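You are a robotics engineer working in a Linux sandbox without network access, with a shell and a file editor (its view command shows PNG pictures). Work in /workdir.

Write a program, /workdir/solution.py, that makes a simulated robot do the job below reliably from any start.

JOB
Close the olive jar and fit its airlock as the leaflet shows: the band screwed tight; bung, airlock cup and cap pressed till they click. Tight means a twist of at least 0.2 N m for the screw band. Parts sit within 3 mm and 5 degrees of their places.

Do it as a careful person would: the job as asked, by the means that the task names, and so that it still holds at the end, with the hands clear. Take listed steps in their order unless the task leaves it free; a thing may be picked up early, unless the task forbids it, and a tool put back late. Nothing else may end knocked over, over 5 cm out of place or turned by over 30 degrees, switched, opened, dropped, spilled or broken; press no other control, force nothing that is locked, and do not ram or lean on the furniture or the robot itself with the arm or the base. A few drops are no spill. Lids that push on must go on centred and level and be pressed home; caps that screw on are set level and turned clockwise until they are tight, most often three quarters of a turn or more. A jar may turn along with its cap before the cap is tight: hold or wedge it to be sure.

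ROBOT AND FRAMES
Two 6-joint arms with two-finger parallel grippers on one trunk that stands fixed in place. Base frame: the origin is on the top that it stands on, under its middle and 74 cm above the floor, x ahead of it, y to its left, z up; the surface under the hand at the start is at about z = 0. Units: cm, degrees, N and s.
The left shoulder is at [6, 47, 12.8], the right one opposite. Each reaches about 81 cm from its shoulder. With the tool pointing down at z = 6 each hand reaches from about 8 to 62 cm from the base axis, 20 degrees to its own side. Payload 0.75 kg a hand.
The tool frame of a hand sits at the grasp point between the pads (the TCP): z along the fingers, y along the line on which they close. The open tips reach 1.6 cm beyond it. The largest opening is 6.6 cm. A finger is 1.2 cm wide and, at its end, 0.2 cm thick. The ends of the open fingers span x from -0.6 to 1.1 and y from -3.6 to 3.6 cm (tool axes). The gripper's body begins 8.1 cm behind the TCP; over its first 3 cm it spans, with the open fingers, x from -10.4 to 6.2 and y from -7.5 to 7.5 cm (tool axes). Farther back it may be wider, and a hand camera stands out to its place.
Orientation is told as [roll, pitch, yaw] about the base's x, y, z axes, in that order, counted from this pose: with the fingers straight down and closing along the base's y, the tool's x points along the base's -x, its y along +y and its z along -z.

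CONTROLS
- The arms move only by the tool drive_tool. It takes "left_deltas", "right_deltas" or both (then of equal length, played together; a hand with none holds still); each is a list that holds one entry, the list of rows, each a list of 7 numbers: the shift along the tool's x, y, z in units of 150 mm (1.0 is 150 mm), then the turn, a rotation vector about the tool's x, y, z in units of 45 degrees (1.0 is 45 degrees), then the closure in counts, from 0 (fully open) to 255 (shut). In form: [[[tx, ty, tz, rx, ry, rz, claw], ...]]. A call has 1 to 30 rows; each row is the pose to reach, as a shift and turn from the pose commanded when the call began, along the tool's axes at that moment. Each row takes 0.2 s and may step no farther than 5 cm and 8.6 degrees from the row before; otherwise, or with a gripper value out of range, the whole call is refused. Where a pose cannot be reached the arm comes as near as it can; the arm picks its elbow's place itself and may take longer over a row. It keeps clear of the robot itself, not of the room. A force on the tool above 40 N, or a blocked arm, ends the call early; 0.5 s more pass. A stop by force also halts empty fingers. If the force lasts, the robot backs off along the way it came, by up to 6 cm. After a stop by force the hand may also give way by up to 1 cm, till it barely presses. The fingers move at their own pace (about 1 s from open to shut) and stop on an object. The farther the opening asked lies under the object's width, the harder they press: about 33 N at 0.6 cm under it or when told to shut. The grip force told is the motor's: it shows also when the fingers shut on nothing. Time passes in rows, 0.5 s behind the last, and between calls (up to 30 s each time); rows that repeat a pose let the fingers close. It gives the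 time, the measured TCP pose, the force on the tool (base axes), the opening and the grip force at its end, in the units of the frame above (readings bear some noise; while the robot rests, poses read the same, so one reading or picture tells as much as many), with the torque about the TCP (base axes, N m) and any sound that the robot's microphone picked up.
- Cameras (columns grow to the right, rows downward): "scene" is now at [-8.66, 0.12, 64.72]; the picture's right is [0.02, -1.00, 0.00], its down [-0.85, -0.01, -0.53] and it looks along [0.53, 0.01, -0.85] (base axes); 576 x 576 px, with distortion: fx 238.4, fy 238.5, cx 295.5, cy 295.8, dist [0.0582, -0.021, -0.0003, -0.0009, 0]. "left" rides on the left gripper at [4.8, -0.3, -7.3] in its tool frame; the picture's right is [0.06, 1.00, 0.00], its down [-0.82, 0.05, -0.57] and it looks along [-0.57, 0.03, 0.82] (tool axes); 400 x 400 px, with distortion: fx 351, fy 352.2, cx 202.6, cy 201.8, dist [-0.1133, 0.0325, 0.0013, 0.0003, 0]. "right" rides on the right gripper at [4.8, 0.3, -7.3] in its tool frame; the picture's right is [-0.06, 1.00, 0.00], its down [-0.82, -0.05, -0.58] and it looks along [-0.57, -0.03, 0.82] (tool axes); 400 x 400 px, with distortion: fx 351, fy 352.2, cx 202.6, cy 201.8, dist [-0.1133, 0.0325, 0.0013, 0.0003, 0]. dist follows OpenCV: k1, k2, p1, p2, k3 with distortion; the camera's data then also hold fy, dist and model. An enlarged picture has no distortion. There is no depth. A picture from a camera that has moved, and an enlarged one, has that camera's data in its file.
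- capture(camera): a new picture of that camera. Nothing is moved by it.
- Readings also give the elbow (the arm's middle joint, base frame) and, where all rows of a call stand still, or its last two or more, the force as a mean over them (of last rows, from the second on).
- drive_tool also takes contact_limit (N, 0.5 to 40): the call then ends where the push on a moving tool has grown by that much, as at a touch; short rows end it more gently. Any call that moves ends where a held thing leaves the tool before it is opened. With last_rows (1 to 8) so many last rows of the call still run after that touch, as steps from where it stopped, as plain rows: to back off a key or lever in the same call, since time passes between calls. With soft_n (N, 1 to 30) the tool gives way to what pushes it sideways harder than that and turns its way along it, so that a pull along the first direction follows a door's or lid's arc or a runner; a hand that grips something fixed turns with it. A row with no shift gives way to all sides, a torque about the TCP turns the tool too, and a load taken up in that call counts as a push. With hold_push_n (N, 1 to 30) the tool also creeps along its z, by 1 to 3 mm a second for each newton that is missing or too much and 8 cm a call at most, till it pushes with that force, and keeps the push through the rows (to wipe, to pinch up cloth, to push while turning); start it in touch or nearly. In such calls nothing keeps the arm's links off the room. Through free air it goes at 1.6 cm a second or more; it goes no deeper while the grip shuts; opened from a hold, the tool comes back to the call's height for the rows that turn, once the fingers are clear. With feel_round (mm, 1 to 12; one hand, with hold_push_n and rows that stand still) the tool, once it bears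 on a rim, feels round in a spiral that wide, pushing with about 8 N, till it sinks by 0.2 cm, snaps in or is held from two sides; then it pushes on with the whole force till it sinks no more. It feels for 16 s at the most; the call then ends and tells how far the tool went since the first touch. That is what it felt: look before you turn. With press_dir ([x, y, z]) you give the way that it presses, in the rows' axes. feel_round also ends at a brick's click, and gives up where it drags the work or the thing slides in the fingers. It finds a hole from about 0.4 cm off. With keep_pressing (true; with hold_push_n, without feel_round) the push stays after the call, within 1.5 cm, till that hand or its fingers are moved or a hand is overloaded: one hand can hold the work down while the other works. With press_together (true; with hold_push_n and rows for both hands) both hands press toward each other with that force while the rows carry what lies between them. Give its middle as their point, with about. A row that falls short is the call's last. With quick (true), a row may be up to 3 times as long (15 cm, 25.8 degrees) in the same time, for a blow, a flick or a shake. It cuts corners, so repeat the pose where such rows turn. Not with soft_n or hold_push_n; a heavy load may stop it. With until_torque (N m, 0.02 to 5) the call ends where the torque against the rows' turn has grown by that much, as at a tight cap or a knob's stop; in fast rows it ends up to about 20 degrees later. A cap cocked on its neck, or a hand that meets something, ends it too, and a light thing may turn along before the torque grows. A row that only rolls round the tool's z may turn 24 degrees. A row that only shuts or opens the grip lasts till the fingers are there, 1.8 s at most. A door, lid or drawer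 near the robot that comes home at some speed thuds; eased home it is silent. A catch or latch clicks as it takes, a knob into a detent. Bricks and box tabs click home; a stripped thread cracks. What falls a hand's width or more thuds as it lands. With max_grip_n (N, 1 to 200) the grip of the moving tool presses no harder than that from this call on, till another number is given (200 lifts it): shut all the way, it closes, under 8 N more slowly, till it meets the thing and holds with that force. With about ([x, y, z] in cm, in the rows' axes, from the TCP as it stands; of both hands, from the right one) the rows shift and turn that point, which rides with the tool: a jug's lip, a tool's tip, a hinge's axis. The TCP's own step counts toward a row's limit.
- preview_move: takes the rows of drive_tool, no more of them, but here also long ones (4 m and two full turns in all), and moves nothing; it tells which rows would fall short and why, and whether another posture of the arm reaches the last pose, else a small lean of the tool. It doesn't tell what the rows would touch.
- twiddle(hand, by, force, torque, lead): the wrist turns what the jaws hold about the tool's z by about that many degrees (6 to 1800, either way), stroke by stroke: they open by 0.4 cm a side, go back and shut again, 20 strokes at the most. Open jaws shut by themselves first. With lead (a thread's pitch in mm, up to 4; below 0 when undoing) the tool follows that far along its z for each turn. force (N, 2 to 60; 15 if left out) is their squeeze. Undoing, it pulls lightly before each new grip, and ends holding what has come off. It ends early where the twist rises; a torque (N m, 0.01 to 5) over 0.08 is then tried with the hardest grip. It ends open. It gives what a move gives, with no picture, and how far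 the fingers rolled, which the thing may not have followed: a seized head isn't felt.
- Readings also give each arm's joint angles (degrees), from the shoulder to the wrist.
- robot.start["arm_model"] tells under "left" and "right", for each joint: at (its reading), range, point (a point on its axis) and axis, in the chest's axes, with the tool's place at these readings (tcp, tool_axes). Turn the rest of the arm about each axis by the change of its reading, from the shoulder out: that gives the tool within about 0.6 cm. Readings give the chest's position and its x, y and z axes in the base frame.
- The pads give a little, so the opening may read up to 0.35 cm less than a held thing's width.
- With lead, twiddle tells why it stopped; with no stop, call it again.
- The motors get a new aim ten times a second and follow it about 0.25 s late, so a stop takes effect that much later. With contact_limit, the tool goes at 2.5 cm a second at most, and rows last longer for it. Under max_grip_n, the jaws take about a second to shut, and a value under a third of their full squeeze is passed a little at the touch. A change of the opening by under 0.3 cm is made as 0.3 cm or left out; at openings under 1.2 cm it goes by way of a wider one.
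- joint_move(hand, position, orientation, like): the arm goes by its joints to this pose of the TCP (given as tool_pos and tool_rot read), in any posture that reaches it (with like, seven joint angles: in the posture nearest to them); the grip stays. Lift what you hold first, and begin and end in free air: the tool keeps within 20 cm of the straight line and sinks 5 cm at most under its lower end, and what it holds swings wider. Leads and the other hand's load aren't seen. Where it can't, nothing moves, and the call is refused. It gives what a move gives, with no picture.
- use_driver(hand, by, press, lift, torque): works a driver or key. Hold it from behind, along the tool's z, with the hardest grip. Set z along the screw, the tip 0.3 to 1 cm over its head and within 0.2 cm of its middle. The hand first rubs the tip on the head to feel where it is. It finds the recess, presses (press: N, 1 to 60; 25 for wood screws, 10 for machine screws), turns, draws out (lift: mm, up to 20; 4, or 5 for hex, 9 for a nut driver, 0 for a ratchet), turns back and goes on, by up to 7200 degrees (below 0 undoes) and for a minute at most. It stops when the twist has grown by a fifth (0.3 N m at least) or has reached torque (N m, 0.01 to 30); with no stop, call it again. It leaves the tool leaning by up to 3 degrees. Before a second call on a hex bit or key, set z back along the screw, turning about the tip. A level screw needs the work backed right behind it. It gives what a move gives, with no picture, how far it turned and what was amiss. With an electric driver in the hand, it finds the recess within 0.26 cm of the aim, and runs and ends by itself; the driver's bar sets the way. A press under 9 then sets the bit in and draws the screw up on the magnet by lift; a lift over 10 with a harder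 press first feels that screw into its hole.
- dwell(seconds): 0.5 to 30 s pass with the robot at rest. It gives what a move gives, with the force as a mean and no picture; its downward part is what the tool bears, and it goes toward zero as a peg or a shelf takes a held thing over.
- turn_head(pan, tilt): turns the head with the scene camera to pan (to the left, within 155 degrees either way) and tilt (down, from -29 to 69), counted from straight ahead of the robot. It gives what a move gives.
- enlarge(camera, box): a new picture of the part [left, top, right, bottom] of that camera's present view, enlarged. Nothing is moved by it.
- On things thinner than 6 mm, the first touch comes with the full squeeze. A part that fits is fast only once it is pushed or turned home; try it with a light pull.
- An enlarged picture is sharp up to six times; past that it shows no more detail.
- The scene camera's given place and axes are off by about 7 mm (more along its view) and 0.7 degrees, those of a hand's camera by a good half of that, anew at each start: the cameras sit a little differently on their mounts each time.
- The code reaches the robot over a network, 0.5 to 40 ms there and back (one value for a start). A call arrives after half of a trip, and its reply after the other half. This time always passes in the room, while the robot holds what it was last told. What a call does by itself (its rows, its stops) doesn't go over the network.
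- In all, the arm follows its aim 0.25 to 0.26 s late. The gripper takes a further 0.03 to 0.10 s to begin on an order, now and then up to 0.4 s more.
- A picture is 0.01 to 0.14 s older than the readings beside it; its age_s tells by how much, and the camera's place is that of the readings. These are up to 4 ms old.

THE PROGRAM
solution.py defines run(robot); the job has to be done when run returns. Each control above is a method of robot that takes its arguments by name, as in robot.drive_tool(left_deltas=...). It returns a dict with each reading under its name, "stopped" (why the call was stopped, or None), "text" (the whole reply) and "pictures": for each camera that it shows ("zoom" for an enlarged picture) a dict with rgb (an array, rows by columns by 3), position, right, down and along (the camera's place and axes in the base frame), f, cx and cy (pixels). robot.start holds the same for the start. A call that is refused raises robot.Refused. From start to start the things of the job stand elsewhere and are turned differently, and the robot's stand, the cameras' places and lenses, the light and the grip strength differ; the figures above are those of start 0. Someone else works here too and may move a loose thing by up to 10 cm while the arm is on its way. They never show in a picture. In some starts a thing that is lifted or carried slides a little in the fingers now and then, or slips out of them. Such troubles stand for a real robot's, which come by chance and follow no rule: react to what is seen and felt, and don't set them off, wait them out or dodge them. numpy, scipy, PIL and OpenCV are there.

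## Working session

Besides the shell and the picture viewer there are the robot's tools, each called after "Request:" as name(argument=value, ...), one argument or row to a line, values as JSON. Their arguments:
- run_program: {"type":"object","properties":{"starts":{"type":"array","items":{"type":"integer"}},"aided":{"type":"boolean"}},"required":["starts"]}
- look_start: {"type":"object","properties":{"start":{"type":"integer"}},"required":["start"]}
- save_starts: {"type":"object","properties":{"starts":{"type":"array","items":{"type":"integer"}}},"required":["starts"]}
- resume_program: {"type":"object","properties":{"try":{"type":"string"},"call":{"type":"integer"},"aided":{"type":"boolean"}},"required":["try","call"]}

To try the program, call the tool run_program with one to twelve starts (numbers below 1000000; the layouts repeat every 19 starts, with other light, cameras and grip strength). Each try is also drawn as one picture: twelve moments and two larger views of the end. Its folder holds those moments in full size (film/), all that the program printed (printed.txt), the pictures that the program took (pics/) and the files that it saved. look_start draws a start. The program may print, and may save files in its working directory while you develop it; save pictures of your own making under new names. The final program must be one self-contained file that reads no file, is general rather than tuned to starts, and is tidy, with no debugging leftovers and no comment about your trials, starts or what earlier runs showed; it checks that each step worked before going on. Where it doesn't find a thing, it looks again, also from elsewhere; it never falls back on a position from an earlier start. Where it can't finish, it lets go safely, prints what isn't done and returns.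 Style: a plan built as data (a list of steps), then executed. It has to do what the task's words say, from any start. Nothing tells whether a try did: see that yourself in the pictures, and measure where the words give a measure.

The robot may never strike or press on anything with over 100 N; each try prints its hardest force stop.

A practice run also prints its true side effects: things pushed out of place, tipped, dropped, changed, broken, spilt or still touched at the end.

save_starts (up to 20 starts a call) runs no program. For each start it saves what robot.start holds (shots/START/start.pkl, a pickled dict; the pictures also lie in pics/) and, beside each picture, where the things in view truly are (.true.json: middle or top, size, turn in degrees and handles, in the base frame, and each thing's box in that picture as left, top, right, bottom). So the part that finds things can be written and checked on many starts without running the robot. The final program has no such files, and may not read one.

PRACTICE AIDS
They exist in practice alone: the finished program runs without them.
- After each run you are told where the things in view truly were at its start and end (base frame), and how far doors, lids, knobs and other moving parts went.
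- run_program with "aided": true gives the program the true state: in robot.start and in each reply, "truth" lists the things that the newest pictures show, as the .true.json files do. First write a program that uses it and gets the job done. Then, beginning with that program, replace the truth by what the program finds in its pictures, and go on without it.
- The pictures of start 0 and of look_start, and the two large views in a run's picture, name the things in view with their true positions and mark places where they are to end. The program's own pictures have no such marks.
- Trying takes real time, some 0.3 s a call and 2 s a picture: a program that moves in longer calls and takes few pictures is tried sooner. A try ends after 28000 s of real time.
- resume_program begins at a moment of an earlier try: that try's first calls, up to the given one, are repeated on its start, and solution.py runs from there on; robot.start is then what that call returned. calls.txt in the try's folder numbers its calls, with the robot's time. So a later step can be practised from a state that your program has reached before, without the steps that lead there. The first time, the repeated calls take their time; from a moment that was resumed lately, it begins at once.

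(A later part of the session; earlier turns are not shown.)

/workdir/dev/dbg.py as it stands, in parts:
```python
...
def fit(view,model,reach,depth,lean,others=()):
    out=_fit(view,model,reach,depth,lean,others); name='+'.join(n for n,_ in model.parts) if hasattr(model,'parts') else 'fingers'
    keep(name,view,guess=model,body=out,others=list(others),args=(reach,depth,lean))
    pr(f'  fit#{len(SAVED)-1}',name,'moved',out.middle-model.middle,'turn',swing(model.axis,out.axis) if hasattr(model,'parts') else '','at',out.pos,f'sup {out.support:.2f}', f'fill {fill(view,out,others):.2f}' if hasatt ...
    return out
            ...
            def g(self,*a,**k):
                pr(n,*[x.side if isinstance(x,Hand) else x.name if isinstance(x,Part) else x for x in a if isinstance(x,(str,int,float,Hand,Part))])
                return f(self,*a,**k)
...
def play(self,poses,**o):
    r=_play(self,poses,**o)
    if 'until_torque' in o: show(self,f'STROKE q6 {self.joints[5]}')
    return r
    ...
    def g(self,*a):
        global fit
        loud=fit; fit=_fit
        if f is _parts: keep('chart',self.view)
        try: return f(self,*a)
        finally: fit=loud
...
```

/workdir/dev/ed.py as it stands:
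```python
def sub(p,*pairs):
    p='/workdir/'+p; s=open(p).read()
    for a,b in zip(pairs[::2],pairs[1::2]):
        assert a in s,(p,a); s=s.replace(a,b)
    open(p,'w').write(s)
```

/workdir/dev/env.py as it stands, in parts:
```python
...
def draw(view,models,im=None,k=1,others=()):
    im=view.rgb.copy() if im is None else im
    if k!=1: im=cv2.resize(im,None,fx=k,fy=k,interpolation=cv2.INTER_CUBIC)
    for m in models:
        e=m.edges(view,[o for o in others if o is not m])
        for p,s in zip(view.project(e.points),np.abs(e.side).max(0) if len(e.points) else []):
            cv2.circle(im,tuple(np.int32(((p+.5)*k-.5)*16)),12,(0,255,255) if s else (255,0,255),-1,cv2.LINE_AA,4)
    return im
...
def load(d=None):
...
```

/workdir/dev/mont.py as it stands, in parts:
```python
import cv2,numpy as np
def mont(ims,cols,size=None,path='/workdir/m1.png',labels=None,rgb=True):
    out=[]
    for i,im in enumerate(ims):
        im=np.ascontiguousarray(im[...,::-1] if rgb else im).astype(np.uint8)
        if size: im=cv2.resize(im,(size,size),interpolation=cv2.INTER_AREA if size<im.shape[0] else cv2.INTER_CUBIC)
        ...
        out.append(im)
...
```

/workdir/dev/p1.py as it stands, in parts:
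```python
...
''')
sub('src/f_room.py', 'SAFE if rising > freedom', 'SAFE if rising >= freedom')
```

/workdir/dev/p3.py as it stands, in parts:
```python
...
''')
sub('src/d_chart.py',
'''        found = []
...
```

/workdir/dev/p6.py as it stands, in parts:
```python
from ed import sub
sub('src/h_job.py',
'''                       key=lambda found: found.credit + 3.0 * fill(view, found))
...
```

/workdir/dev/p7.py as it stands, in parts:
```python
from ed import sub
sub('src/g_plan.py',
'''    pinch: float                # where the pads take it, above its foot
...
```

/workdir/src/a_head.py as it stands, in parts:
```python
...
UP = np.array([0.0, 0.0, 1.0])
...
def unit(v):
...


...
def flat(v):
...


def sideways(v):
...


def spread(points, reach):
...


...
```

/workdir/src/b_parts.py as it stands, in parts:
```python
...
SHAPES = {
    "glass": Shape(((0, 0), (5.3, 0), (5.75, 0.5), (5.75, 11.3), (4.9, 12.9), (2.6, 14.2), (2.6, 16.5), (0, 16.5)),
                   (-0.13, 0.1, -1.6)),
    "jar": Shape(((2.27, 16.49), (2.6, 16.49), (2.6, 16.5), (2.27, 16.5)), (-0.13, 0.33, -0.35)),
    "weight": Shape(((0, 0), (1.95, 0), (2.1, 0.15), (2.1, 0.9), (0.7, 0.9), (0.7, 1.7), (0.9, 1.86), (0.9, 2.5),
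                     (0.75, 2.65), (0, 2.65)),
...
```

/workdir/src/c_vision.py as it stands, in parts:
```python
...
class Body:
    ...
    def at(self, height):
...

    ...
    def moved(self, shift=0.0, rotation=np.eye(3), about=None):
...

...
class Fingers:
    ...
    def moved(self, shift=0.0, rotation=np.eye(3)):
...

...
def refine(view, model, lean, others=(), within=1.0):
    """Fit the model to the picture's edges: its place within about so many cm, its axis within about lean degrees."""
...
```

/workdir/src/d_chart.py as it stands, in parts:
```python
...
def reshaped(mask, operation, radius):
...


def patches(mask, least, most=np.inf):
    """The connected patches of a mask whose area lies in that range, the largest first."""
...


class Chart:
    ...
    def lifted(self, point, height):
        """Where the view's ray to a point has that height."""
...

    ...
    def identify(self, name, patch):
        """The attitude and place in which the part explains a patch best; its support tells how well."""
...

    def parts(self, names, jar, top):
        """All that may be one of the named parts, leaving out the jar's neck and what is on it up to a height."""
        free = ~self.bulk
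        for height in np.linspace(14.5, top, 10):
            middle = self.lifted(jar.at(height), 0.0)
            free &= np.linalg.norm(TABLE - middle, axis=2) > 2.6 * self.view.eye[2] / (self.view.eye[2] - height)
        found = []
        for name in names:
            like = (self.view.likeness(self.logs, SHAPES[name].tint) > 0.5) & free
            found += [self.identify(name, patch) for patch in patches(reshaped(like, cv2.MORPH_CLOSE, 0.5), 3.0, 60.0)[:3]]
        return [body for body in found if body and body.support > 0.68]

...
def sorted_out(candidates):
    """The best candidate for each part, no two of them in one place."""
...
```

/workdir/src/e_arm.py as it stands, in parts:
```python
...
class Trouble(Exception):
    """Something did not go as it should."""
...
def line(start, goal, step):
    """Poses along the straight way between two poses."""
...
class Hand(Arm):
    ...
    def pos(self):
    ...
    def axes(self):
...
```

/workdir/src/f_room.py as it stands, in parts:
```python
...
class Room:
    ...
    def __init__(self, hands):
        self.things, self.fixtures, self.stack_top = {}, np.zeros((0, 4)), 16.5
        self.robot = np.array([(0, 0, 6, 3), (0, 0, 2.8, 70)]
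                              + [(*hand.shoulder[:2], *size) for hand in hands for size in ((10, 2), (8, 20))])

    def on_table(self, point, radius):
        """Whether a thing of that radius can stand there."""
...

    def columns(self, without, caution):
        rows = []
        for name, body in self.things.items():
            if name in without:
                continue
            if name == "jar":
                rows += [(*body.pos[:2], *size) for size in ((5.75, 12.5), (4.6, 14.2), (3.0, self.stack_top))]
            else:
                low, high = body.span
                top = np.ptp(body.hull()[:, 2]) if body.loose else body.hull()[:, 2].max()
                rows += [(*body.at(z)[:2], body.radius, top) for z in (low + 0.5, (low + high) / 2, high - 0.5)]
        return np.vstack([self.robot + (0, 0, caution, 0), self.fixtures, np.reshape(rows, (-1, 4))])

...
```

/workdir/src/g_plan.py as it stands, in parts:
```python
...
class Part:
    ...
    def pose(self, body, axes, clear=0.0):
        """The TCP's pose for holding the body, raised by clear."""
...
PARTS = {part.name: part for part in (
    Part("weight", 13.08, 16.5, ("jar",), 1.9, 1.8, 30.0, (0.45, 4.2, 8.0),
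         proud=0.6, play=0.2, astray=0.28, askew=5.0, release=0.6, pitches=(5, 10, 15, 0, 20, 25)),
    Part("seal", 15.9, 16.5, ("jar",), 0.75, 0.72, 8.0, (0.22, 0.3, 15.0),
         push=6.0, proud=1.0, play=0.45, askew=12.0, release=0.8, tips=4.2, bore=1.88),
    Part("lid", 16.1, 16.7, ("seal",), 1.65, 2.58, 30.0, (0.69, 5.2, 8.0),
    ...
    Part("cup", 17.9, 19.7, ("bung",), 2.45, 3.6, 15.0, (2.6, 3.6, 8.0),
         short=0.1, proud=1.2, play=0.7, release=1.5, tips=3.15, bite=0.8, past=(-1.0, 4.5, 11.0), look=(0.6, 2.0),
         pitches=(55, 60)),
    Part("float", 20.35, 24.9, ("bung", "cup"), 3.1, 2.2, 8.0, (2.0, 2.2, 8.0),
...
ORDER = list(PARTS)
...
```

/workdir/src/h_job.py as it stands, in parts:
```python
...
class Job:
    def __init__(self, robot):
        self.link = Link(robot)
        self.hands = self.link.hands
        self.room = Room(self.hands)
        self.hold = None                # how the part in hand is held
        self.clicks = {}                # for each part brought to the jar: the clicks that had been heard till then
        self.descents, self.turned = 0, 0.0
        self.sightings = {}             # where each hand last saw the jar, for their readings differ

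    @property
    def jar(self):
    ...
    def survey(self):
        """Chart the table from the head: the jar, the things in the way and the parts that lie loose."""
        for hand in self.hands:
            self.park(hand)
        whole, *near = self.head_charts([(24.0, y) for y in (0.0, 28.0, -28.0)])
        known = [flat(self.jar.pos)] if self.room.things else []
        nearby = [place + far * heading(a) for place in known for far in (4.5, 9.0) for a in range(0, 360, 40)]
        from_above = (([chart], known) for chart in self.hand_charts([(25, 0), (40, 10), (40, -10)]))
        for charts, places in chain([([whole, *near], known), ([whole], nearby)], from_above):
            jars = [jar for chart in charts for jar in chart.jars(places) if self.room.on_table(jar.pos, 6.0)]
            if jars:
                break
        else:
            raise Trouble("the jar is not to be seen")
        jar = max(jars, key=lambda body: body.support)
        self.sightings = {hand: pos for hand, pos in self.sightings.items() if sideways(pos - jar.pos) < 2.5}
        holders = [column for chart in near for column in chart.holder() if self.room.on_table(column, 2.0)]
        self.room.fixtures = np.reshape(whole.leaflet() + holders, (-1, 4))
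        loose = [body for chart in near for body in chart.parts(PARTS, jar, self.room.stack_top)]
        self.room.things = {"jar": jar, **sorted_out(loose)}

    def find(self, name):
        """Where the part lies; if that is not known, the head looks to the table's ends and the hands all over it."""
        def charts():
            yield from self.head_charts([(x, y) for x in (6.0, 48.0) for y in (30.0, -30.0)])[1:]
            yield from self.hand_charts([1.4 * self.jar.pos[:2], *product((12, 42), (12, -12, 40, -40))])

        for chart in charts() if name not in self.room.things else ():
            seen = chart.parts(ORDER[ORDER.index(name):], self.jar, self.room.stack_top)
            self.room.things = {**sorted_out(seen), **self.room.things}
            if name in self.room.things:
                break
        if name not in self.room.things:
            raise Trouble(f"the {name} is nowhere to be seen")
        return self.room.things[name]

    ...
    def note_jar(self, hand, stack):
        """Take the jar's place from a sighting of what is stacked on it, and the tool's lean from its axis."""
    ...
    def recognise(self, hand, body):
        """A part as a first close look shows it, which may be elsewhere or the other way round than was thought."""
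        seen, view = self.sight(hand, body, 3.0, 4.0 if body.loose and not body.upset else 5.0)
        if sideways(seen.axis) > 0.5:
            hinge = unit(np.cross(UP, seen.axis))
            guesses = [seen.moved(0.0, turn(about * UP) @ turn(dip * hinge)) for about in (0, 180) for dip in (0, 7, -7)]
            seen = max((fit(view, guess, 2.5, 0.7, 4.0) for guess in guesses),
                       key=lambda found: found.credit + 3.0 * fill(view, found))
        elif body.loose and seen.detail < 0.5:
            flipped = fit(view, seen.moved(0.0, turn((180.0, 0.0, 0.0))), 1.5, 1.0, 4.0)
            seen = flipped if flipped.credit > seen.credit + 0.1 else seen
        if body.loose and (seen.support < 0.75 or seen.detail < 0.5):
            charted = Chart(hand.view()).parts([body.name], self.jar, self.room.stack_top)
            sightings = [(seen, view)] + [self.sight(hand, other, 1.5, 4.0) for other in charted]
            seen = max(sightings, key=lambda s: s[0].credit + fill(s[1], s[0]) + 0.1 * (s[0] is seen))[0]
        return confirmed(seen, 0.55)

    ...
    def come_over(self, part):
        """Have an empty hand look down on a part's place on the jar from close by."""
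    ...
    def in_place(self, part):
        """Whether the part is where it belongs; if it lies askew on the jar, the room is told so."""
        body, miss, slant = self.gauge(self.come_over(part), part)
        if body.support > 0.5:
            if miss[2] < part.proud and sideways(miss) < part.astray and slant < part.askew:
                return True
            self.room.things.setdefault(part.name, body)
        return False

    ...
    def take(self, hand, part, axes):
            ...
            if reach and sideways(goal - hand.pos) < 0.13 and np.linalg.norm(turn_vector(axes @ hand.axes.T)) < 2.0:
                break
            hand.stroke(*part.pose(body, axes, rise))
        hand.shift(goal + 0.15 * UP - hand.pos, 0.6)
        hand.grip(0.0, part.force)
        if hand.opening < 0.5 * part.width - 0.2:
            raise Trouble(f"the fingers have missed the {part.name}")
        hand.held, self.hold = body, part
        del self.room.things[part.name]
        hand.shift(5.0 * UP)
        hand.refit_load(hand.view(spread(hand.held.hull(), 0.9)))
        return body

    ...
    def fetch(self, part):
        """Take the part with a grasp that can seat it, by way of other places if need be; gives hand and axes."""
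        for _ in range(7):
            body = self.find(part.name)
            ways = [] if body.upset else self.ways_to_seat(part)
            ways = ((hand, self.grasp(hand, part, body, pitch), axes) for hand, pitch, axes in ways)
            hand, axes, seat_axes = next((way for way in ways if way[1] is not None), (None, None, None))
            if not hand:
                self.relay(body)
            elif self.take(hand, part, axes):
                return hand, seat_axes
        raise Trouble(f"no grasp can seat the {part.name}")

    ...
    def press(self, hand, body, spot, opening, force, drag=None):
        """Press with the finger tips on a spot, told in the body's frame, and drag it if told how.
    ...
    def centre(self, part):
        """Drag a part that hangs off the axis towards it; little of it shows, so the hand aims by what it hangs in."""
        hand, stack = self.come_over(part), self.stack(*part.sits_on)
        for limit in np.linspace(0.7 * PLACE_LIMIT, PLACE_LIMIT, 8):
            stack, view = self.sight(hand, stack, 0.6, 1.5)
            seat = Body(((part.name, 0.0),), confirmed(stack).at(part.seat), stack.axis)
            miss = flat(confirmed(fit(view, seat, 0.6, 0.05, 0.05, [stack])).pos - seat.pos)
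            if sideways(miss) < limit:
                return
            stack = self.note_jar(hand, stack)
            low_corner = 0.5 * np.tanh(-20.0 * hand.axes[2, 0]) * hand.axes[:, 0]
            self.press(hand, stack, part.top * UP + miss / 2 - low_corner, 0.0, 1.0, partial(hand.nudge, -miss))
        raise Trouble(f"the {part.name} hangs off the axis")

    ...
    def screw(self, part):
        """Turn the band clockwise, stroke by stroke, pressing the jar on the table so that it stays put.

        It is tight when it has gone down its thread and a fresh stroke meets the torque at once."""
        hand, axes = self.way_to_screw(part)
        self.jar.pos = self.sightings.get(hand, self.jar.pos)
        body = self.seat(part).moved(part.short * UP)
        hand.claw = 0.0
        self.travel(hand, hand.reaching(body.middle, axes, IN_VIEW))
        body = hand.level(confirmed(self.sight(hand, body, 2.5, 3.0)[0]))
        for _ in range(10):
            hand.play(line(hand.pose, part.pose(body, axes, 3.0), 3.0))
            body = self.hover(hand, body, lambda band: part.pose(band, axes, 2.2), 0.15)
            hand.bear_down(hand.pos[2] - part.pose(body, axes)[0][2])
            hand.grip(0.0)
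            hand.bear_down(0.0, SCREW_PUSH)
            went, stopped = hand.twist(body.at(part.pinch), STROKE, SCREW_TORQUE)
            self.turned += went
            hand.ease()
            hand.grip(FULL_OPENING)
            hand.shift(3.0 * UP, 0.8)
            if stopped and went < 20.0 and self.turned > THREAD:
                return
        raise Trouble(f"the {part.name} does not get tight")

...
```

```bash
cd /workdir; awk '/GAUGE cup held/{p=1} p' runs/051_start39/log.txt | cut -c1-190 | head -64; awk '/put cup/{p=1} p' runs/051_start39/log.txt | grep -v 'fit#' | awk '/TROUBLE/{n++} n>=8' | cut -c1-170 | head -60
```

```text
[397 770] GAUGE cup held [0.11 0.07 0.25] slant 1.4 sup 0.63 w 3.52
[400 778] in_place cup
[400 778] come_over cup
[403 787]    TRUE weight [-0.2  0.  14.4] tilt 0; seal [ 0.   0.  16.3] tilt 0; cup [ 0.  -0.1 21.5] tilt 0
[403 787]   fit#258 bung+cup moved [-0.08 -0.57  0.04] turn [-0.01  0.02  0.  ] at [26.81  3.7   0.64] sup 0.70 fill 0.91 
[406 791]   fit#259 bung+cup moved [0.03 0.48 0.27] turn [-0.01  0.    0.  ] at [26.85  4.18  0.91] sup 0.75 fill 0.86 
[407 791]    TRUE lid [ 0.  -0.1 17.2] tilt 0
[407 791]   fit#260 cup moved [ 0.   -0.25 -0.07] turn [-4.08  0.14  0.  ] at [26.84  3.69 18.74] sup 0.99 fill 0.87 rel [ 0.05  1.77 -0.05]
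[407 791]   fit#261 bung moved [0. 0. 0.] turn [0. 0. 0.] at [26.85  4.18  0.91] sup 0.00 fill 0.00 rel [-0.01 -0.5   0.  ]
[407 791] GAUGE cup free [-0.01 -0.5  -0.07] slant 4.1 sup 0.99 w 1.7
[407 791] TROUBLE the cup does not lie in its place
[407 791] start_afresh 8
[413 799]    TRUE band [ 0.   0.  16.2] tilt 0 yaw 88.0
[415 799] SURVEY jar[27.62  4.3 ]s0:0.82 float[ 31.61 -22.21]s0:0.97 cap[40.79 -0.18]s0:0.75 fix 142
[415 799] put cup
[415 799] in_place cup
[415 799] come_over cup
[417 808]   fit#265 bung+cup moved [-0.03 -0.53 -0.26] turn [-0.02  0.02  0.  ] at [26.81  3.65  0.65] sup 0.67 fill 0.91 
[420 813]   fit#266 bung+cup moved [0.02 0.54 0.23] turn [-0.01  0.    0.  ] at [26.84  4.2   0.88] sup 0.77 fill 0.86 
[421 813]   fit#267 cup moved [ 0.   -0.25 -0.06] turn [-4.13  0.05  0.  ] at [26.84  3.7  18.73] sup 0.98 fill 0.87 rel [ 0.02  1.79 -0.05]
[421 813]   fit#268 bung moved [0. 0. 0.] turn [0. 0. 0.] at [26.84  4.2   0.88] sup 0.00 fill 0.00 rel [-0.  -0.5  0. ]
[421 813] GAUGE cup free [-0.   -0.5  -0.05] slant 4.1 sup 0.98 w 2.3
[421 813] relay
[421 813] take left cup
[423 823]   fit#269 cup moved [-1.44  0.4  -1.41] turn [-0.53  1.39 -0.1 ] at [25.32  4.06 17.32] sup 0.22 fill 0.85 
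[423 823] TROUBLE the cup is not where it was expected
[423 823] start_afresh 8
[431 834] SURVEY jar[27.59  4.3 ]s0:0.84 float[ 31.6  -22.21]s0:0.97 cap[40.8  -0.19]s0:0.74 fix 142
[431 834] put cup
[431 834] in_place cup
[431 834] come_over cup
[433 843]   fit#273 bung+cup moved [-0.01 -0.53 -0.27] turn [-0.01  0.02  0.  ] at [26.82  3.67  0.61] sup 0.67 fill 0.92 
[436 848]   fit#274 bung+cup moved [0.01 0.54 0.31] turn [-0.01  0.    0.  ] at [26.85  4.21  0.92] sup 0.79 fill 0.85 
[437 848]   fit#275 cup moved [ 0.01 -0.25 -0.06] turn [-4.15  0.01  0.  ] at [26.86  3.71 18.77] sup 0.95 fill 0.86 rel [-0.01  1.79 -0.05]
[437 848]   fit#276 bung moved [0. 0. 0.] turn [0. 0. 0.] at [26.85  4.22  0.92] sup 0.00 fill 0.00 rel [ 0.01 -0.5   0.  ]
[437 848] GAUGE cup free [ 0.01 -0.5  -0.05] slant 4.2 sup 0.95 w 6.4
[437 848] relay
[437 848] take left cup
[439 858]   fit#277 cup moved [-1.3  0.3 -1.6] turn [-0.89 -0.42  0.03] at [25.58  3.96 17.18] sup 0.23 fill 0.86 
[439 858] TROUBLE the cup is not where it was expected
[439 858] start_afresh 8
[447 869] SURVEY jar[27.56  4.28]s0:0.83 float[ 31.61 -22.21]s0:0.98 cap[40.79 -0.18]s0:0.75 fix 142
[447 869] put cup
[447 869] in_place cup
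[447 869] come_over cup
[449 878]   fit#281 bung+cup moved [ 0.01 -0.53 -0.31] turn [-0.02  0.02  0.  ] at [26.85  3.68  0.61] sup 0.69 fill 0.92 
[452 882]   fit#282 bung+cup moved [-0.03  0.52  0.29] turn [-0.01  0.    0.  ] at [26.84  4.21  0.9 ] sup 0.74 fill 0.87 
[453 882]   fit#283 cup moved [ 0.03 -0.25 -0.08] turn [-4.01 -0.03  0.  ] at [26.87  3.72 18.74] sup 0.98 fill 0.88 rel [-0.04  1.74 -0.04]
[453 882]   fit#284 bung moved [0. 0. 0.] turn [0. 0. 0.] at [26.84  4.21  0.9 ] sup 0.00 fill 0.00 rel [ 0.03 -0.49  0.  ]
[453 882] GAUGE cup free [ 0.03 -0.49 -0.07] slant 4.0 sup 0.98 w 6.4
[453 882] relay
[453 882] take left cup
[455 893]   fit#285 cup moved [-1.53  0.04 -0.89] turn [-0.97  0.17 -0.01] at [25.33  3.7  17.86] sup 0.32 fill 0.82 
[455 893] TROUBLE the cup is not where it was expected
[455 893] start_afresh 8
[463 904] SURVEY jar[27.55  4.3 ]s0:0.83 float[ 31.6 -22.2]s0:0.98 cap[40.8  -0.19]s0:0.75 fix 142
[463 904] put cup
[463 904] in_place cup
[463 904] come_over cup
[465 912]   fit#289 bung+cup moved [-0.   -0.56 -0.32] turn [-0.02  0.02  0.  ] at [26.83  3.65  0.58] sup 0.67 fill 0.91 
[468 916]   fit#290 bung+cup moved [0.02 0.54 0.25] turn [-0.01  0.    0.  ] at [26.86  4.2   0.83] sup 0.79 fill 0.86 
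[469 916]   fit#291 cup moved [ 0.01 -0.22 -0.  ] turn [-4.03 -0.01  0.  ] at [26.88  3.73 18.74] sup 0.99 fill 0.87 rel [-0.02  1.73 -0.04]
[469 916]   fit#292 bung moved [0. 0. 0.] turn [0. 0. 0.] at [26.86  4.2   0.83] sup 0.00 fill 0.00 rel [ 0.01 -0.47  0.  ]
[469 916] GAUGE cup free [ 0.01 -0.47  0.01] slant 4.0 sup 0.99 w 6.4
[519 1031] TROUBLE the cup is not where it was expected
[519 1031] start_afresh 8
[527 1042] SURVEY jar[27.55  4.29]s0:0.84 float[ 31.6 -22.2]s0:0.97 cap[40.8  -0.19]s0:0.75 fix 142
[527 1042] put cup
[527 1042] in_place cup
[527 1042] come_over cup
[533 1055] GAUGE cup free [ 0.02 -0.48 -0.01] slant 4.0 sup 0.96 w 6.4
[533 1055] relay
[533 1055] take left cup
[535 1065] TROUBLE the cup is not where it was expected
[535 1065] start_afresh 8
[543 1076] SURVEY jar[27.68  4.32]s0:0.81 float[ 31.6  -22.19]s0:0.98 cap[40.79 -0.18]s0:0.74 fix 142
[543 1076] put cup
[543 1076] in_place cup
[543 1076] come_over cup
[549 1089] GAUGE cup free [ 0.03 -0.46 -0.01] slant 4.0 sup 0.98 w 6.4
[549 1089] relay
[549 1089] take left cup
[562 1115]    TRUE cup [-0.3 -0.5 24.5] tilt 1
[562 1115] set_down left cup
[566 1131] STOP stopped in row 8 (left hand): the force on the tool changed by as much as was asked; the commanded pose now lies on the row's line, as far along as the to
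[573 1140] SURVEY jar[27.7   4.32]s0:0.85 float[ 31.6  -22.21]s0:0.98 cup[15.07 20.13]s90:0.93 cap[40.79 -0.18]s0:0.75 fix 142
[573 1140] take left cup
[587 1169] approach left cup
[589 1176]    TRUE cup [-8.   4.9 26.6] tilt 2
[589 1176] align left cup
[591 1181]    TRUE cup [-1.6  1.3 23.8] tilt 1
[594 1188]    TRUE cup [-0.1 -0.2 23.4] tilt 1
[601 1204]    TRUE cup [ 0.  -0.1 23.2] tilt 3
[608 1220]    TRUE cup [ 0.   0.1 23.5] tilt 2
[613 1231]    TRUE bung [ 0.  -0.1 18.4] tilt 0; cup [ 0.1 -0.1 23.7] tilt 0
[617 1240]    TRUE cup [ 0.1 -0.1 23.7] tilt 1
[619 1245]    TRUE weight [-0.2  0.  14.4] tilt 0; cup [-0.1 -0.3 23.5] tilt 1
[623 1254]    TRUE cup [ 0.  -0.1 23.6] tilt 1
[624 1259] bear 2.15 0.0 went [ 0.1  -0.11 -1.59] F [0.4, 2.1, 7.7]
[625 1259]    TRUE lid [ 0.  -0.1 17.2] tilt 0; cup [ 0.1 -0.4 22.1] tilt 6
[625 1259] GAUGE cup held [-0.37  0.71  0.78] slant 14.3 sup 0.73 w 3.49
[627 1264] align left cup
[628 1265] TEXT left hand out of reach, approached as far as the arm can: row 2 (row 2: the arm can't take that pose from this posture; short by 0.4 cm and 2.0 degrees)
[628 1265] TROUBLE the left arm does not reach its goal
[628 1265] start_afresh 8
[630 1267] set_down left cup
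[633 1277] STOP stopped in row 7 (left hand): the force on the tool changed by as much as was asked; the commanded pose now lies on the row's line, as far along as the to
[637 1283]    TRUE band [ 0.   0.  16.2] tilt 0 yaw 88.0
[640 1283] SURVEY jar[27.74  4.34]s0:0.86 float[ 31.6 -22.2]s0:0.98 cup[14.64 20.09]s90:0.95 cap[40.79 -0.18]s0:0.75 fix 142
[640 1283] put cup
[640 1283] take left cup
[655 1314] approach left cup
[657 1320]    TRUE cup [-8.2  3.4 27.7] tilt 5
[657 1320] align left cup
[660 1325]    TRUE cup [-1.6  1.2 23.4] tilt 1
[665 1336]    TRUE cup [-0.1 -0.3 23.4] tilt 1
[672 1352]    TRUE cup [ 0.  -0.1 23.5] tilt 1
[675 1357]    TRUE cup [ 0.  -0.2 23.7] tilt 1
[676 1362] bear 2.20 0.0 went [ 0.02  0.02 -1.84] F [-0.4, 0.2, 7.5]
[677 1362]    TRUE bung [ 0.  -0.1 18.4] tilt 0; cup [ 0.1 -0.4 21.9] tilt 6
[677 1362] GAUGE cup held [-0.07  0.09  0.52] slant 6.2 sup 0.84 w 3.49
[680 1366] in_place cup
[680 1366] come_over cup
[682 1370]    TRUE cup [ 0.  -0.2 21.5] tilt 0
```

```bash
cd /workdir/dev; cat env.py; cat sh.py; cat ed.py
```

```text
import glob,pickle,json,sys,time
for f in sorted(glob.glob('/workdir/src/[a-y]_*.py')): exec(compile(open(f).read(),f,'exec'),globals())
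from mont import mont
np.set_printoptions(precision=2, suppress=True, linewidth=160)
def rpy2R(r): return Rotation.from_euler('xyz',r,degrees=True).as_matrix()@np.diag([-1.,1,-1])
def draw(view,models,im=None,k=1,others=()):
    im=view.rgb.copy() if im is None else im
    if k!=1: im=cv2.resize(im,None,fx=k,fy=k,interpolation=cv2.INTER_CUBIC)
    for m in models:
        e=m.edges(view,[o for o in others if o is not m])
        for p,s in zip(view.project(e.points),np.abs(e.side).max(0) if len(e.points) else []):
            cv2.circle(im,tuple(np.int32(((p+.5)*k-.5)*16)),12,(0,255,255) if s else (255,0,255),-1,cv2.LINE_AA,4)
    return im
def crop(view,body,im,k=1,m=1.25):
    px=view.project(body.hull()); c=((px.min(0)+px.max(0))/2+.5)*k; s=int((px.max(0)-px.min(0)).max()*m*k)
    return cv2.getRectSubPix(im,(s,s),tuple(float(x) for x in c))
KEY={'olive jar':'jar','stoneware weight':'weight','rubber seal':'seal','lid with a hole':'lid','airlock float':'float','screw band':'band','rubber bung':'bung','airlock cup':'cup','airlock cap':'cap','airlock holder':'holder','leaflet':'leaflet'}
def truth(s): return {KEY[t['name']]:t for t in json.load(open(f'/workdir/shots/{s%19}/pics/000_scene.true.json'))['things']}
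def last(n=-1): return sorted(glob.glob('/workdir/runs/*'))[n]
def load(d=None):
    out=pickle.load(open((d or last())+'/saved.pkl','rb'))
    for s in out:
        v=View.__new__(View); v.__dict__.update(s['view']); s['view']=v
        for k,b in s.items():
            if isinstance(b,dict) and 'parts' in b: s[k]=Body(**b)
            elif k=='others': s[k]=[Body(**o) for o in b]
            elif isinstance(b,dict) and 'opening' in b: s[k]=Fingers(**b)
    return out
def wrap(d): return (np.asarray(d)+180.)%360.-180.
"""sh.py [s=400] [-r] RUN_START:n,n,n ... : show fits"""
from env import *
a=sys.argv[1:]; raw='-r' in a; guess='-g' in a; a=[x for x in a if x[0]!='-']; size=400
if a[0].startswith('s='): size=int(a.pop(0)[2:])
ims=[];lab=[]
for x in a:
    d,ns=x.split(':'); r,st=d.split('_'); S=load(f'/workdir/runs/{int(r):03d}_start{st}')
    for i in map(int,ns.split(',')):
        s=S[i]; v=s['view']; ms=([s['guess' if guess else 'body']] if 'body' in s else [])+s.get('others',[])
        k=2 if size>450 else 1
        ims.append(v.rgb if raw else draw(v,ms,k=k,others=s.get('others',[]))); lab.append(f"{d}:{i} {s['tag']} {ms[0].support if ms else 0:.2f}")
mont(ims,min(len(ims),1600//size),size,labels=lab)
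def sub(p,*pairs):
    p='/workdir/'+p; s=open(p).read()
    for a,b in zip(pairs[::2],pairs[1::2]):
        assert a in s,(p,a); s=s.replace(a,b)
    open(p,'w').write(s)
```

```bash
cd /workdir/dev; cat > t_re.py <<'E'
from env import *
S=load('/workdir/runs/051_start39')
ims=[]
for i,s in enumerate(S):
    if s['tag']=='cup' and s['args'][0]==3.0 and s['guess'].pos[2]>10:
        v=s['view']; g=s['guess']
        a=fit(v,g,3.0,2.0,5.0); b=fit(v,s['body'],3.0,1.0,5.0); c=fit(v,g,3.0,3.0,5.0)
        print(i,f"{s['body'].support:.2f}",*[f"| {x.middle-g.middle} {x.slant:.0f} {x.support:.2f}" for x in (a,b,c)])
        if len(ims)<4: ims.append(draw(v,[a]))
mont(ims,4,400)
E
python3 t_re.py
```

```text
269 0.22 | [-0.69  0.91 -2.52] 4 0.45 | [-0.68  0.82 -1.89] 3 0.90 | [-0.69  0.91 -2.52] 4 0.44
277 0.23 | [-1.23  0.68 -2.21] 3 0.42 | [-0.49  0.75 -1.93] 3 0.37 | [-1.24  0.68 -2.21] 2 0.40
285 0.32 | [-1.36  0.67 -1.91] 2 0.39 | [-0.63  0.8  -1.98] 4 0.82 | [-0.73  0.87 -2.42] 5 0.44
293 0.25 | [-0.72  0.86 -2.46] 4 0.44 | [-0.68  0.77 -1.89] 3 0.91 | [-0.72  0.86 -2.45] 4 0.44
301 0.38 | [-0.67  0.73 -2.41] 3 0.51 | [-0.66  0.7  -1.78] 4 0.73 | [-0.58  0.81 -2.69] 4 0.42
309 0.36 | [-0.71  0.74 -2.33] 2 0.52 | [-0.37  0.8  -1.89] 1 0.42 | [-0.71  0.74 -2.33] 2 0.52
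317 0.37 | [-1.32  0.66 -1.93] 3 0.36 | [-0.69  0.76 -1.75] 4 0.77 | [-1.32  0.66 -1.94] 3 0.37
325 0.37 | [-0.77  0.75 -2.54] 4 0.42 | [-0.41  0.81 -1.91] 1 0.45 | [-0.6   0.83 -2.76] 4 0.41
333 0.99 | [-0.53  1.13  0.02] 3 0.99 | [-0.53  1.13  0.02] 3 0.99 | [-0.53  1.13  0.02] 3 0.99
```

View /workdir/m1.png

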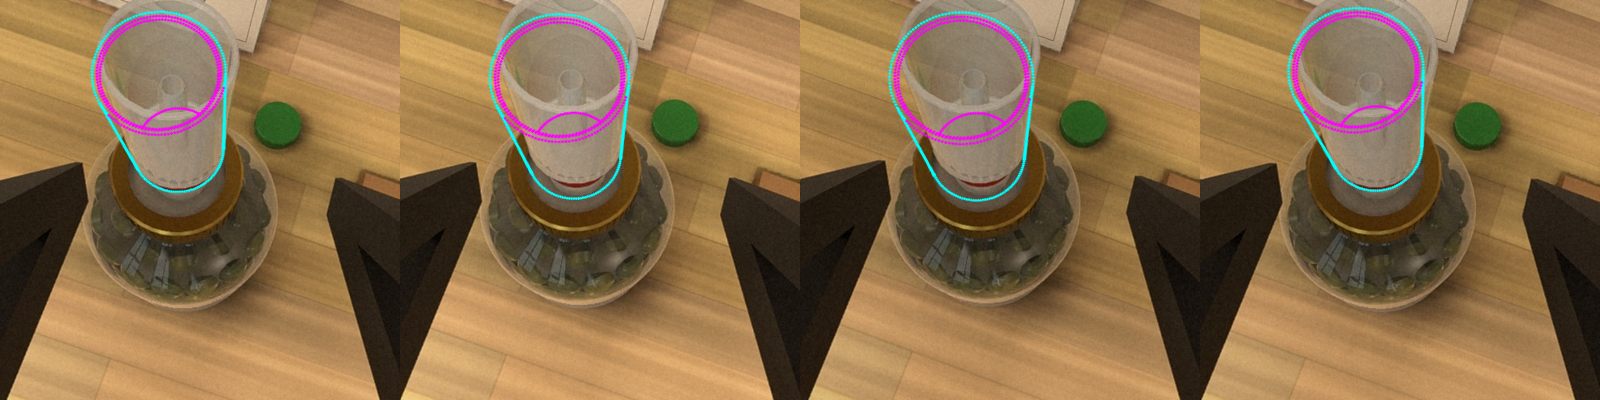

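```bash
cd /workdir/dev; cat > t_re.py <<'E'
from env import *
S=load('/workdir/runs/051_start39')
ims=[]
for i,s in enumerate(S):
    if s['tag']=='cup' and s['args'][0]==3.0 and s['guess'].pos[2]>10:
        v=s['view']; g=s['guess']; t=time.time()
        seen=s['body']
        a=max((fit(v,seen.moved(step),1.5,1.0,5.0) for step in spread(np.zeros((1,3)),0.8)),key=lambda b:b.credit)
        b=max((refine(v,seen.moved(step),5.0) for step in spread(np.zeros((1,3)),0.8)),key=lambda b:b.credit)
        print(i,f"{s['body'].support:.2f}",*[f"| {x.middle-g.middle} {x.slant:.0f} {x.support:.2f}" for x in (a,b)],time.time()-t)
        if len(ims)<4: ims.append(draw(v,[a]))
mont(ims,4,400)
E
python3 t_re.py
```

```text
269 0.22 | [-0.68  0.82 -1.89] 3 0.90 | [-1.27  0.36 -0.89] 5 0.30 2.9674863815307617
277 0.23 | [-0.67  0.76 -1.99] 3 0.88 | [-1.86  0.48 -1.95] 4 0.49 2.9331600666046143
285 0.32 | [-0.66  0.78 -1.91] 3 0.92 | [-0.83 -0.06 -0.56] 7 0.32 2.909064292907715
293 0.25 | [-0.68  0.77 -1.89] 3 0.91 | [-0.69  0.55 -1.7 ] 5 0.39 2.8925185203552246
301 0.38 | [-0.65  0.71 -1.92] 3 0.88 | [-0.65  0.71 -1.92] 3 0.88 2.9680325984954834
309 0.36 | [-0.66  0.73 -1.91] 3 0.89 | [-0.66  0.73 -1.91] 3 0.89 2.997887372970581
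317 0.37 | [-0.68  0.76 -1.88] 3 0.93 | [-0.68  0.76 -1.88] 3 0.93 2.9467148780822754
325 0.37 | [-0.67  0.75 -1.95] 3 0.89 | [-0.67  0.75 -1.95] 3 0.89 3.0535662174224854
333 0.99 | [-0.53  1.13  0.02] 3 0.99 | [-0.5   1.09  0.43] 2 0.69 2.773221731185913
```

```bash
cd /workdir; for d in runs/035_* runs/039_* runs/051_*; do echo "$(basename $d) nudges $(grep -c NUDGE $d/log.txt) | bung $(grep 'GAUGE bung free' $d/log.txt | tail -1 | sed 's/.*free//;s/slant.*//') true $(grep -o 'bung \[[^]]*\]' $d/log.txt | tail -1) | float $(awk '/centre float/{p=1} /put cap/{p=0} p' $d/log.txt | grep 'fit#.* float' | tail -1 | sed 's/.*rel//') true $(grep TRUE $d/log.txt | grep -o 'float \[[^]]*\]' | tail -3 | sed 's/float//' | tr '\n' ' ')"; done | tr -s ' '
```

```text
035_start1 nudges 0 | bung [ 0.02 -0.01 0.11] true bung [ 0. 0. 18.4] | float [ 0.48 -0.28 -0.01] true [-0.1 -0.1 22.1] [-0.1 0. 22.1] [ 0. 0. 22.1] 
035_start11 nudges 0 | bung [-0.09 0.05 0.13] true bung [-0.1 0.1 18.4] | float [-0.34 -0.32 -0. ] true [-0.2 0.1 27.2] [-0.1 0.2 24.1] [ 0. 0.2 22.1] 
035_start13 nudges 0 | bung [-0.07 0.09 0.09] true bung [-0.1 0.1 18.4] | float [ 0.4 -0.21 -0.01] true [-0.1 0.1 24.1] [-0.1 0. 22.1] [-0.1 0.1 22.1] 
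035_start15 nudges 0 | bung [-0.08 0.09 0.12] true bung [-0.1 0.1 18.4] | float [ 0.39 0.1 -0. ] true [-0.1 0.1 26.7] [-0.1 0.1 24. ] [-0.2 0.2 22.1] 
035_start18 nudges 0 | bung [-0.04 0. 0.11] true bung [ 0. 0. 18.4] | float [ 0.21 -0.12 -0. ] true [-0.1 0. 24. ] [ 0.1 0. 22.1] [ 0.1 0. 22.1] 
035_start2 nudges 0 | bung [-0.11 0.06 0.12] true bung [-0.1 0. 18.4] | float [ 0.19 0.06 -0. ] true [-0.1 0. 27.1] [-0.1 0.1 24.1] [ 0. 0.1 22.1] 
035_start3 nudges 0 | bung [-0.14 0.03 0.11] true bung [-0.2 0. 18.4] | float [801 1436] fit#449 float moved [ 0.04 -0.03 0.04] turn [ 0.31 -0.36 -0.02] at [29.74 1.9 20.63] sup 0.30 fill 0.20 true [-0.2 0.1 27. ] [-0.2 0.1 24. ] [-0.4 0.2 22.1] 
035_start4 nudges 0 | bung [ 0.01 -0.02 0.11] true bung [ 0.1 -0.1 18.4] | float [ 0.15 -0.07 -0. ] true [ 0.1 -0.1 24.1] [ 0.1 -0.1 22.1] [ 0. -0.1 22.1] 
035_start5 nudges 0 | bung [-0.05 -0.02 0.1 ] true bung [-0.1 -0.1 18.4] | float [ 0.03 -0.7 -0.01] true [-0.1 0. 26.9] [-0.1 -0.1 24. ] [-0.1 0. 22.1] 
035_start7 nudges 0 | bung [ 0.01 -0.03 0.1 ] true bung [ 0. 0. 18.4] | float [ 0.64 -0.58 -0.03] true [ 0.1 0. 27.1] [ 0.2 -0.2 23.7] [ 0.2 -0.3 22.1] 
035_start8 nudges 0 | bung [0.03 0.12 0.09] true bung [ 0. 0.1 18.4] | float [-0.09 -0.01 -0. ] true [ 0. 0.2 27.2] [ 0.1 0.3 23.9] [ 0.1 0.3 22.1] 
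035_start9 nudges 0 | bung [0.06 0.02 0.11] true bung [ 0. 0. 18.4] | float [ 0.6 -0.18 -0.01] true [ 0. 0. 24.2] [-0.1 -0.1 22.1] [ 0. -0.1 22.1] 
039_start19 nudges 0 | bung [-0. -0. 0.11] true bung [ 0. 0. 18.4] | float [-0.04 0.04 -0. ] true [ 0.2 0. 26.7] [ 0.2 0. 23.9] [ 0.1 0. 22.1] 
039_start20 nudges 0 | bung [0.07 0.03 0.09] true bung [ 0.1 0.1 18.4] | float [ 0.02 0.07 -0. ] true [ 0.1 0.2 27. ] [ 0.2 0.1 24.2] [ 0.1 0. 22.1] 
039_start22 nudges 0 | bung [0. 0.01 0.11] true bung [ 0. 0. 18.4] | float [-0.06 0.12 -0. ] true [ 0. 0. 24.2] [ 0.1 -0.1 22.1] [ 0.1 -0.2 22.1] 
039_start25 nudges 0 | bung [-0.08 -0.05 0.12] true bung [-0.1 0. 18.4] | float [-0.09 0.16 -0. ] true [ 0. -0.2 22.1] [ 0. -0.3 22.1] [ 0. -0.2 22.1] 
039_start26 nudges 0 | bung [-0.12 -0.04 0.11] true bung [-0.2 0. 18.4] | float [-0.06 -0.02 -0.01] true [-0.1 0.1 27. ] [-0.1 0. 24. ] [-0.1 0. 22.1] 
039_start28 nudges 0 | bung [-0.15 0.03 0.11] true bung [-0.1 0.1 18.4] | float [-0.02 -0.07 -0. ] true [-0.2 0.1 27. ] [-0.2 0.1 24. ] [-0.1 0.1 22.1] 
039_start29 nudges 0 | bung [-0.14 -0.06 0.12] true bung [-0.1 -0.1 18.4] | float [ 0.07 -0.04 -0. ] true [-0.2 -0.1 27.2] [-0.2 0. 24.2] [-0.2 0. 22.1] 
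039_start31 nudges 0 | bung [-0.1 0.1 0.13] true bung [-0.1 0.1 18.4] | float [-0.08 -0.13 -0. ] true [ 0. 0.1 26.9] [ 0. 0.1 24. ] [ 0. 0.2 22.1] 
039_start32 nudges 0 | bung [-0.01 -0.02 0.1 ] true bung [ 0. 0. 18.4] | float [-0.11 0.08 -0. ] true [ 0. 0. 26.9] [ 0. -0.2 23.9] [ 0.2 -0.1 22.1] 
039_start33 nudges 0 | bung [ 0.09 -0.05 0.11] true bung [ 0.1 -0.1 18.4] | float [ 0.01 0.06 -0. ] true [ 0.1 -0.1 27. ] [ 0.1 -0.2 24.1] [ 0.1 -0.2 22.1] 
039_start35 nudges 0 | bung [-0.1 0.03 0.13] true bung [-0.1 0.1 18.4] | float [-0.04 0.13 -0. ] true [-0.1 0.1 27.1] [-0.1 0.1 23.9] [ 0. -0.1 22.1] 
039_start36 nudges 0 | bung [0. 0.12 0.12] true bung [ 0. 0.1 18.4] | float [ 0. 0.03 -0. ] true [ 0. 0.2 27.1] [ 0. 0.1 23.9] [ 0. 0.1 22.1] 
051_start38 nudges 1 | bung [-0.11 0.04 0.1 ] true bung [-0.1 0.1 18.4] | float [ 0.01 -0.05 -0. ] true [-0.1 0.2 23.9] [ 0. 0.3 22.1] [-0.1 0.2 22.1] 
051_start39 nudges 0 | bung [-0.02 -0.12 0.1 ] true bung [ 0. -0.1 18.4] | float [-0.09 -0.04 -0. ] true [ 0. 0. 26.8] [-0.1 -0.2 24.1] [ 0.1 -0.2 22.1] 
051_start40 nudges 0 | bung [-0.08 0.13 0.14] true bung [-0.1 0.1 18.4] | float [-0.04 -0.1 -0. ] true [-0.1 0.2 26.9] [-0.1 0.2 24. ] [-0.1 0.3 22.1] 
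051_start41 nudges 0 | bung [0.01 0.12 0.11] true bung [ 0. 0.1 18.4] | float [-0.03 0.16 -0. ] true [ 0. 0.1 27.1] [-0.1 0. 23.9] [ 0. -0.1 22.1] 
051_start42 nudges 0 | bung [0. 0.08 0. ] true bung [ 0. 0.1 18.4] | float [-0.01 0.06 -0. ] true [ 0. 0.1 26.9] [ 0. 0. 24.1] [ 0. 0. 22.1] 
051_start43 nudges 0 | bung [-0.02 -0.09 0.12] true bung [ 0. 0. 18.4] | float [-0.05 -0.04 -0. ] true [ 0. 0.1 23.7] [ 0.1 0. 22.1] [ 0.1 0.1 22.1] 
051_start44 nudges 0 | bung [0.03 0.03 0.13] true bung [ 0. 0. 18.4] | float [-0.09 -0.03 -0. ] true [ 0. 0. 27.1] [ 0. 0.1 23.8] [ 0.1 0.1 22.1] 
051_start45 nudges 0 | bung [0.13 0. 0.09] true bung [ 0.1 0. 18.4] | float [-0.09 0.08 -0. ] true [ 0.3 -0.1 22.1] [ 0.2 -0.2 22.1] [ 0.3 -0.2 22.1] 
051_start46 nudges 1 | bung [0.04 0.14 0.08] true bung [ 0. 0.1 18.4] | float [-0.14 0.1 -0. ] true [-0.1 0.3 22.1] [ 0.1 0. 22.1] [ 0.1 0. 22.1] 
051_start47 nudges 0 | bung [-0.07 0.03 0.11] true bung [-0.1 0.1 18.4] | float [-0.05 0.05 -0. ] true [-0.1 0. 23.9] [ 0. 0.1 22.1] [ 0. 0. 22.1] 
051_start48 nudges 0 | bung [-0.15 0.06 0.12] true bung [-0.1 0. 18.4] | float [ 0.02 0.01 -0. ] true [-0.1 0. 26.8] [-0.1 0. 24.1] [-0.1 0. 22.1] 
051_start49 nudges 0 | bung [-0.02 0.11 0.11] true bung [-0.1 0.1 18.4] | float [ 0.03 0.03 -0. ] true [-0.1 0.3 28. ] [-0.1 0.1 24.3] [-0.1 0.1 22.1] 
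```

```bash
cd /workdir/dev; cat > e1.py <<'E'
from ed import sub
sub('src/d_chart.py',
'''    def parts(self, names, jar, top):
        """All that may be one of the named parts, leaving out the jar's neck and what is on it up to a height."""
        free = ~self.bulk
        for height in np.linspace(14.5, top, 10):
            middle = self.lifted(jar.at(height), 0.0)
''','''    def parts(self, names, room):
        """All that may be one of the named parts, leaving out the jar's neck and what is on it."""
        free = ~self.bulk
        for height in np.linspace(14.5, room.stack_top, 10):
            middle = self.lifted(room.things["jar"].at(height), 0.0)
''',
'''            found += [self.identify(name, patch) for patch in patches(reshaped(like, cv2.MORPH_CLOSE, 0.5), 3.0, 60.0)[:3]]
        return [body for body in found if body and body.support > 0.68]''',
'''            like = reshaped(like, cv2.MORPH_CLOSE, 0.5)
            found += [self.identify(name, patch) for patch in patches(like, 3.0, 60.0)[:3]]
        return [body for body in found if body and body.support > 0.68 and room.plausible(body)]''')
sub('src/f_room.py',
'''        self.things, self.fixtures, self.stack_top = {}, np.zeros((0, 4)), 16.5
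''','''        self.things, self.fixtures, self.stack_top = {}, np.zeros((0, 4)), SHAPES["jar"].height
        self.in_vain = []               # where hands have gone for a part since one was last taken
''',
'''    def columns(self, without, caution):''',
'''    def plausible(self, body):
        """Whether a part can lie there: on the table, and not where hands have gone for it in vain again and again."""
        return self.on_table(body.middle, -2.0) and sum(sideways(body.middle - at) < 2.0 for at in self.in_vain) < 3

    def columns(self, without, caution):''')
sub('src/h_job.py',
'''        loose = [body for chart in near for body in chart.parts(PARTS, jar, self.room.stack_top)]
        self.room.things = {"jar": jar, **sorted_out(loose)}
''','''        self.room.things = {"jar": jar}
        self.room.things.update(sorted_out([body for chart in near for body in chart.parts(PARTS, self.room)]))
''',
'''chart.parts(ORDER[ORDER.index(name):], self.jar, self.room.stack_top)''','''chart.parts(ORDER[ORDER.index(name):], self.room)''',
'''        if name not in self.room.things:
            raise Trouble(f"the {name} is nowhere''','''        if name not in self.room.things:
            self.room.in_vain.clear()
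            raise Trouble(f"the {name} is nowhere''',
'''.parts([body.name], self.jar, self.room.stack_top)''','''.parts([body.name], self.room)''',
'''        if body.loose and (seen.support < 0.75 or seen.detail < 0.5):
''','''        if not body.loose and seen.support < 0.75:
            guesses = [seen.moved(step) for step in spread(np.zeros(3), 0.8)]
            seen = max([seen] + [fit(view, guess, 1.5, 1.0, 5.0) for guess in guesses], key=lambda found: found.credit)
        if body.loose and (seen.support < 0.75 or seen.detail < 0.5):
''',
'''        del self.room.things[part.name]
''','''        del self.room.things[part.name]
        self.room.in_vain.clear()
''',
'''            body = self.find(part.name)
''','''            body = self.find(part.name)
            self.room.in_vain.append(body.middle)
''',
'''        self.sightings = {}             # where each hand last saw the jar, for their readings differ
''','''        self.sightings = {}             # where each hand last saw the jar, for their readings differ
        self.offsets = {}               # how far each seated part is off the axis of what it sits on
''',
'''            if miss[2] < part.proud and sideways(miss) < part.astray and slant < part.askew:
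                return True
''','''            if miss[2] < part.proud and sideways(miss) < part.astray and slant < part.askew:
                self.offsets[part.name] = flat(miss)
                return True
''',
'''        """Drag a part that hangs off the axis towards it; little of it shows, so the hand aims by what it hangs in."""
        hand, stack = self.come_over(part), self.stack(*part.sits_on)
''','''        """Drag a part until it hangs near the jar's axis and near that of the stack, which is a little off it.

        Little of the part shows, so the hand aims by the stack."""
        hand, stack = self.come_over(part), self.stack(*part.sits_on)
        offset = self.offsets[part.sits_on[0]]
        offset = unit(offset) * min(sideways(offset), 0.15)
''',
'''            if sideways(miss) < limit:
                return
            stack = self.note_jar(hand, stack)
            low_corner = 0.5 * np.tanh(-20.0 * hand.axes[2, 0]) * hand.axes[:, 0]
            self.press(hand, stack, part.top * UP + miss / 2 - low_corner, 0.0, 1.0, partial(hand.nudge, -miss))
''','''            if max(sideways(miss), sideways(miss + offset)) < limit:
                return
            stack, way = self.note_jar(hand, stack), -miss - offset / 2
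            low_corner = 0.5 * np.tanh(-20.0 * hand.axes[2, 0]) * hand.axes[:, 0]
            self.press(hand, stack, part.top * UP + miss + way / 2 - low_corner, 0.0, 1.0, partial(hand.nudge, way))
''',
'''        for _ in range(10):
            hand.play(line(hand.pose, part.pose(body, axes, 3.0), 3.0))''','''        for _ in range(15):
            hand.play(line(hand.pose, part.pose(body, axes, 3.0), 3.0))''')
sub('src/g_plan.py',
'''         short=0.1, proud=1.2, play=0.7, release=1.5, tips=3.15, bite=0.8, past=(-1.0, 4.5, 11.0), look=(0.6, 2.0),
         pitches=(55, 60)),''','''         short=0.1, proud=1.2, play=0.7, astray=0.9, release=1.5, tips=3.15, bite=0.8,
         past=(-1.0, 4.5, 11.0), look=(0.6, 2.0), pitches=(55, 60)),''')
E
PYTHONPATH=. python3 e1.py; cd ..; grep -n "offsets\|in_vain" src/*.py; awk 'length>120{print FILENAME": "FNR": "length}' src/*.py
```

```text
src/f_room.py:20:        self.in_vain = []               # where hands have gone for a part since one was last taken
src/f_room.py:31:        return self.on_table(body.middle, -2.0) and sum(sideways(body.middle - at) < 2.0 for at in self.in_vain) < 3
src/h_job.py:38:        self.offsets = {}               # how far each seated part is off the axis of what it sits on
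src/h_job.py:209:            self.room.in_vain.clear()
src/h_job.py:302:                self.offsets[part.name] = flat(miss)
src/h_job.py:337:        self.room.in_vain.clear()
src/h_job.py:391:            self.room.in_vain.append(body.middle)
src/h_job.py:513:        offset = self.offsets[part.sits_on[0]]
src/f_room.py: 81: 121
src/f_room.py: 99: 125
src/h_job.py: 232: 121
src/h_job.py: 314: 122
src/h_job.py: 361: 121
```

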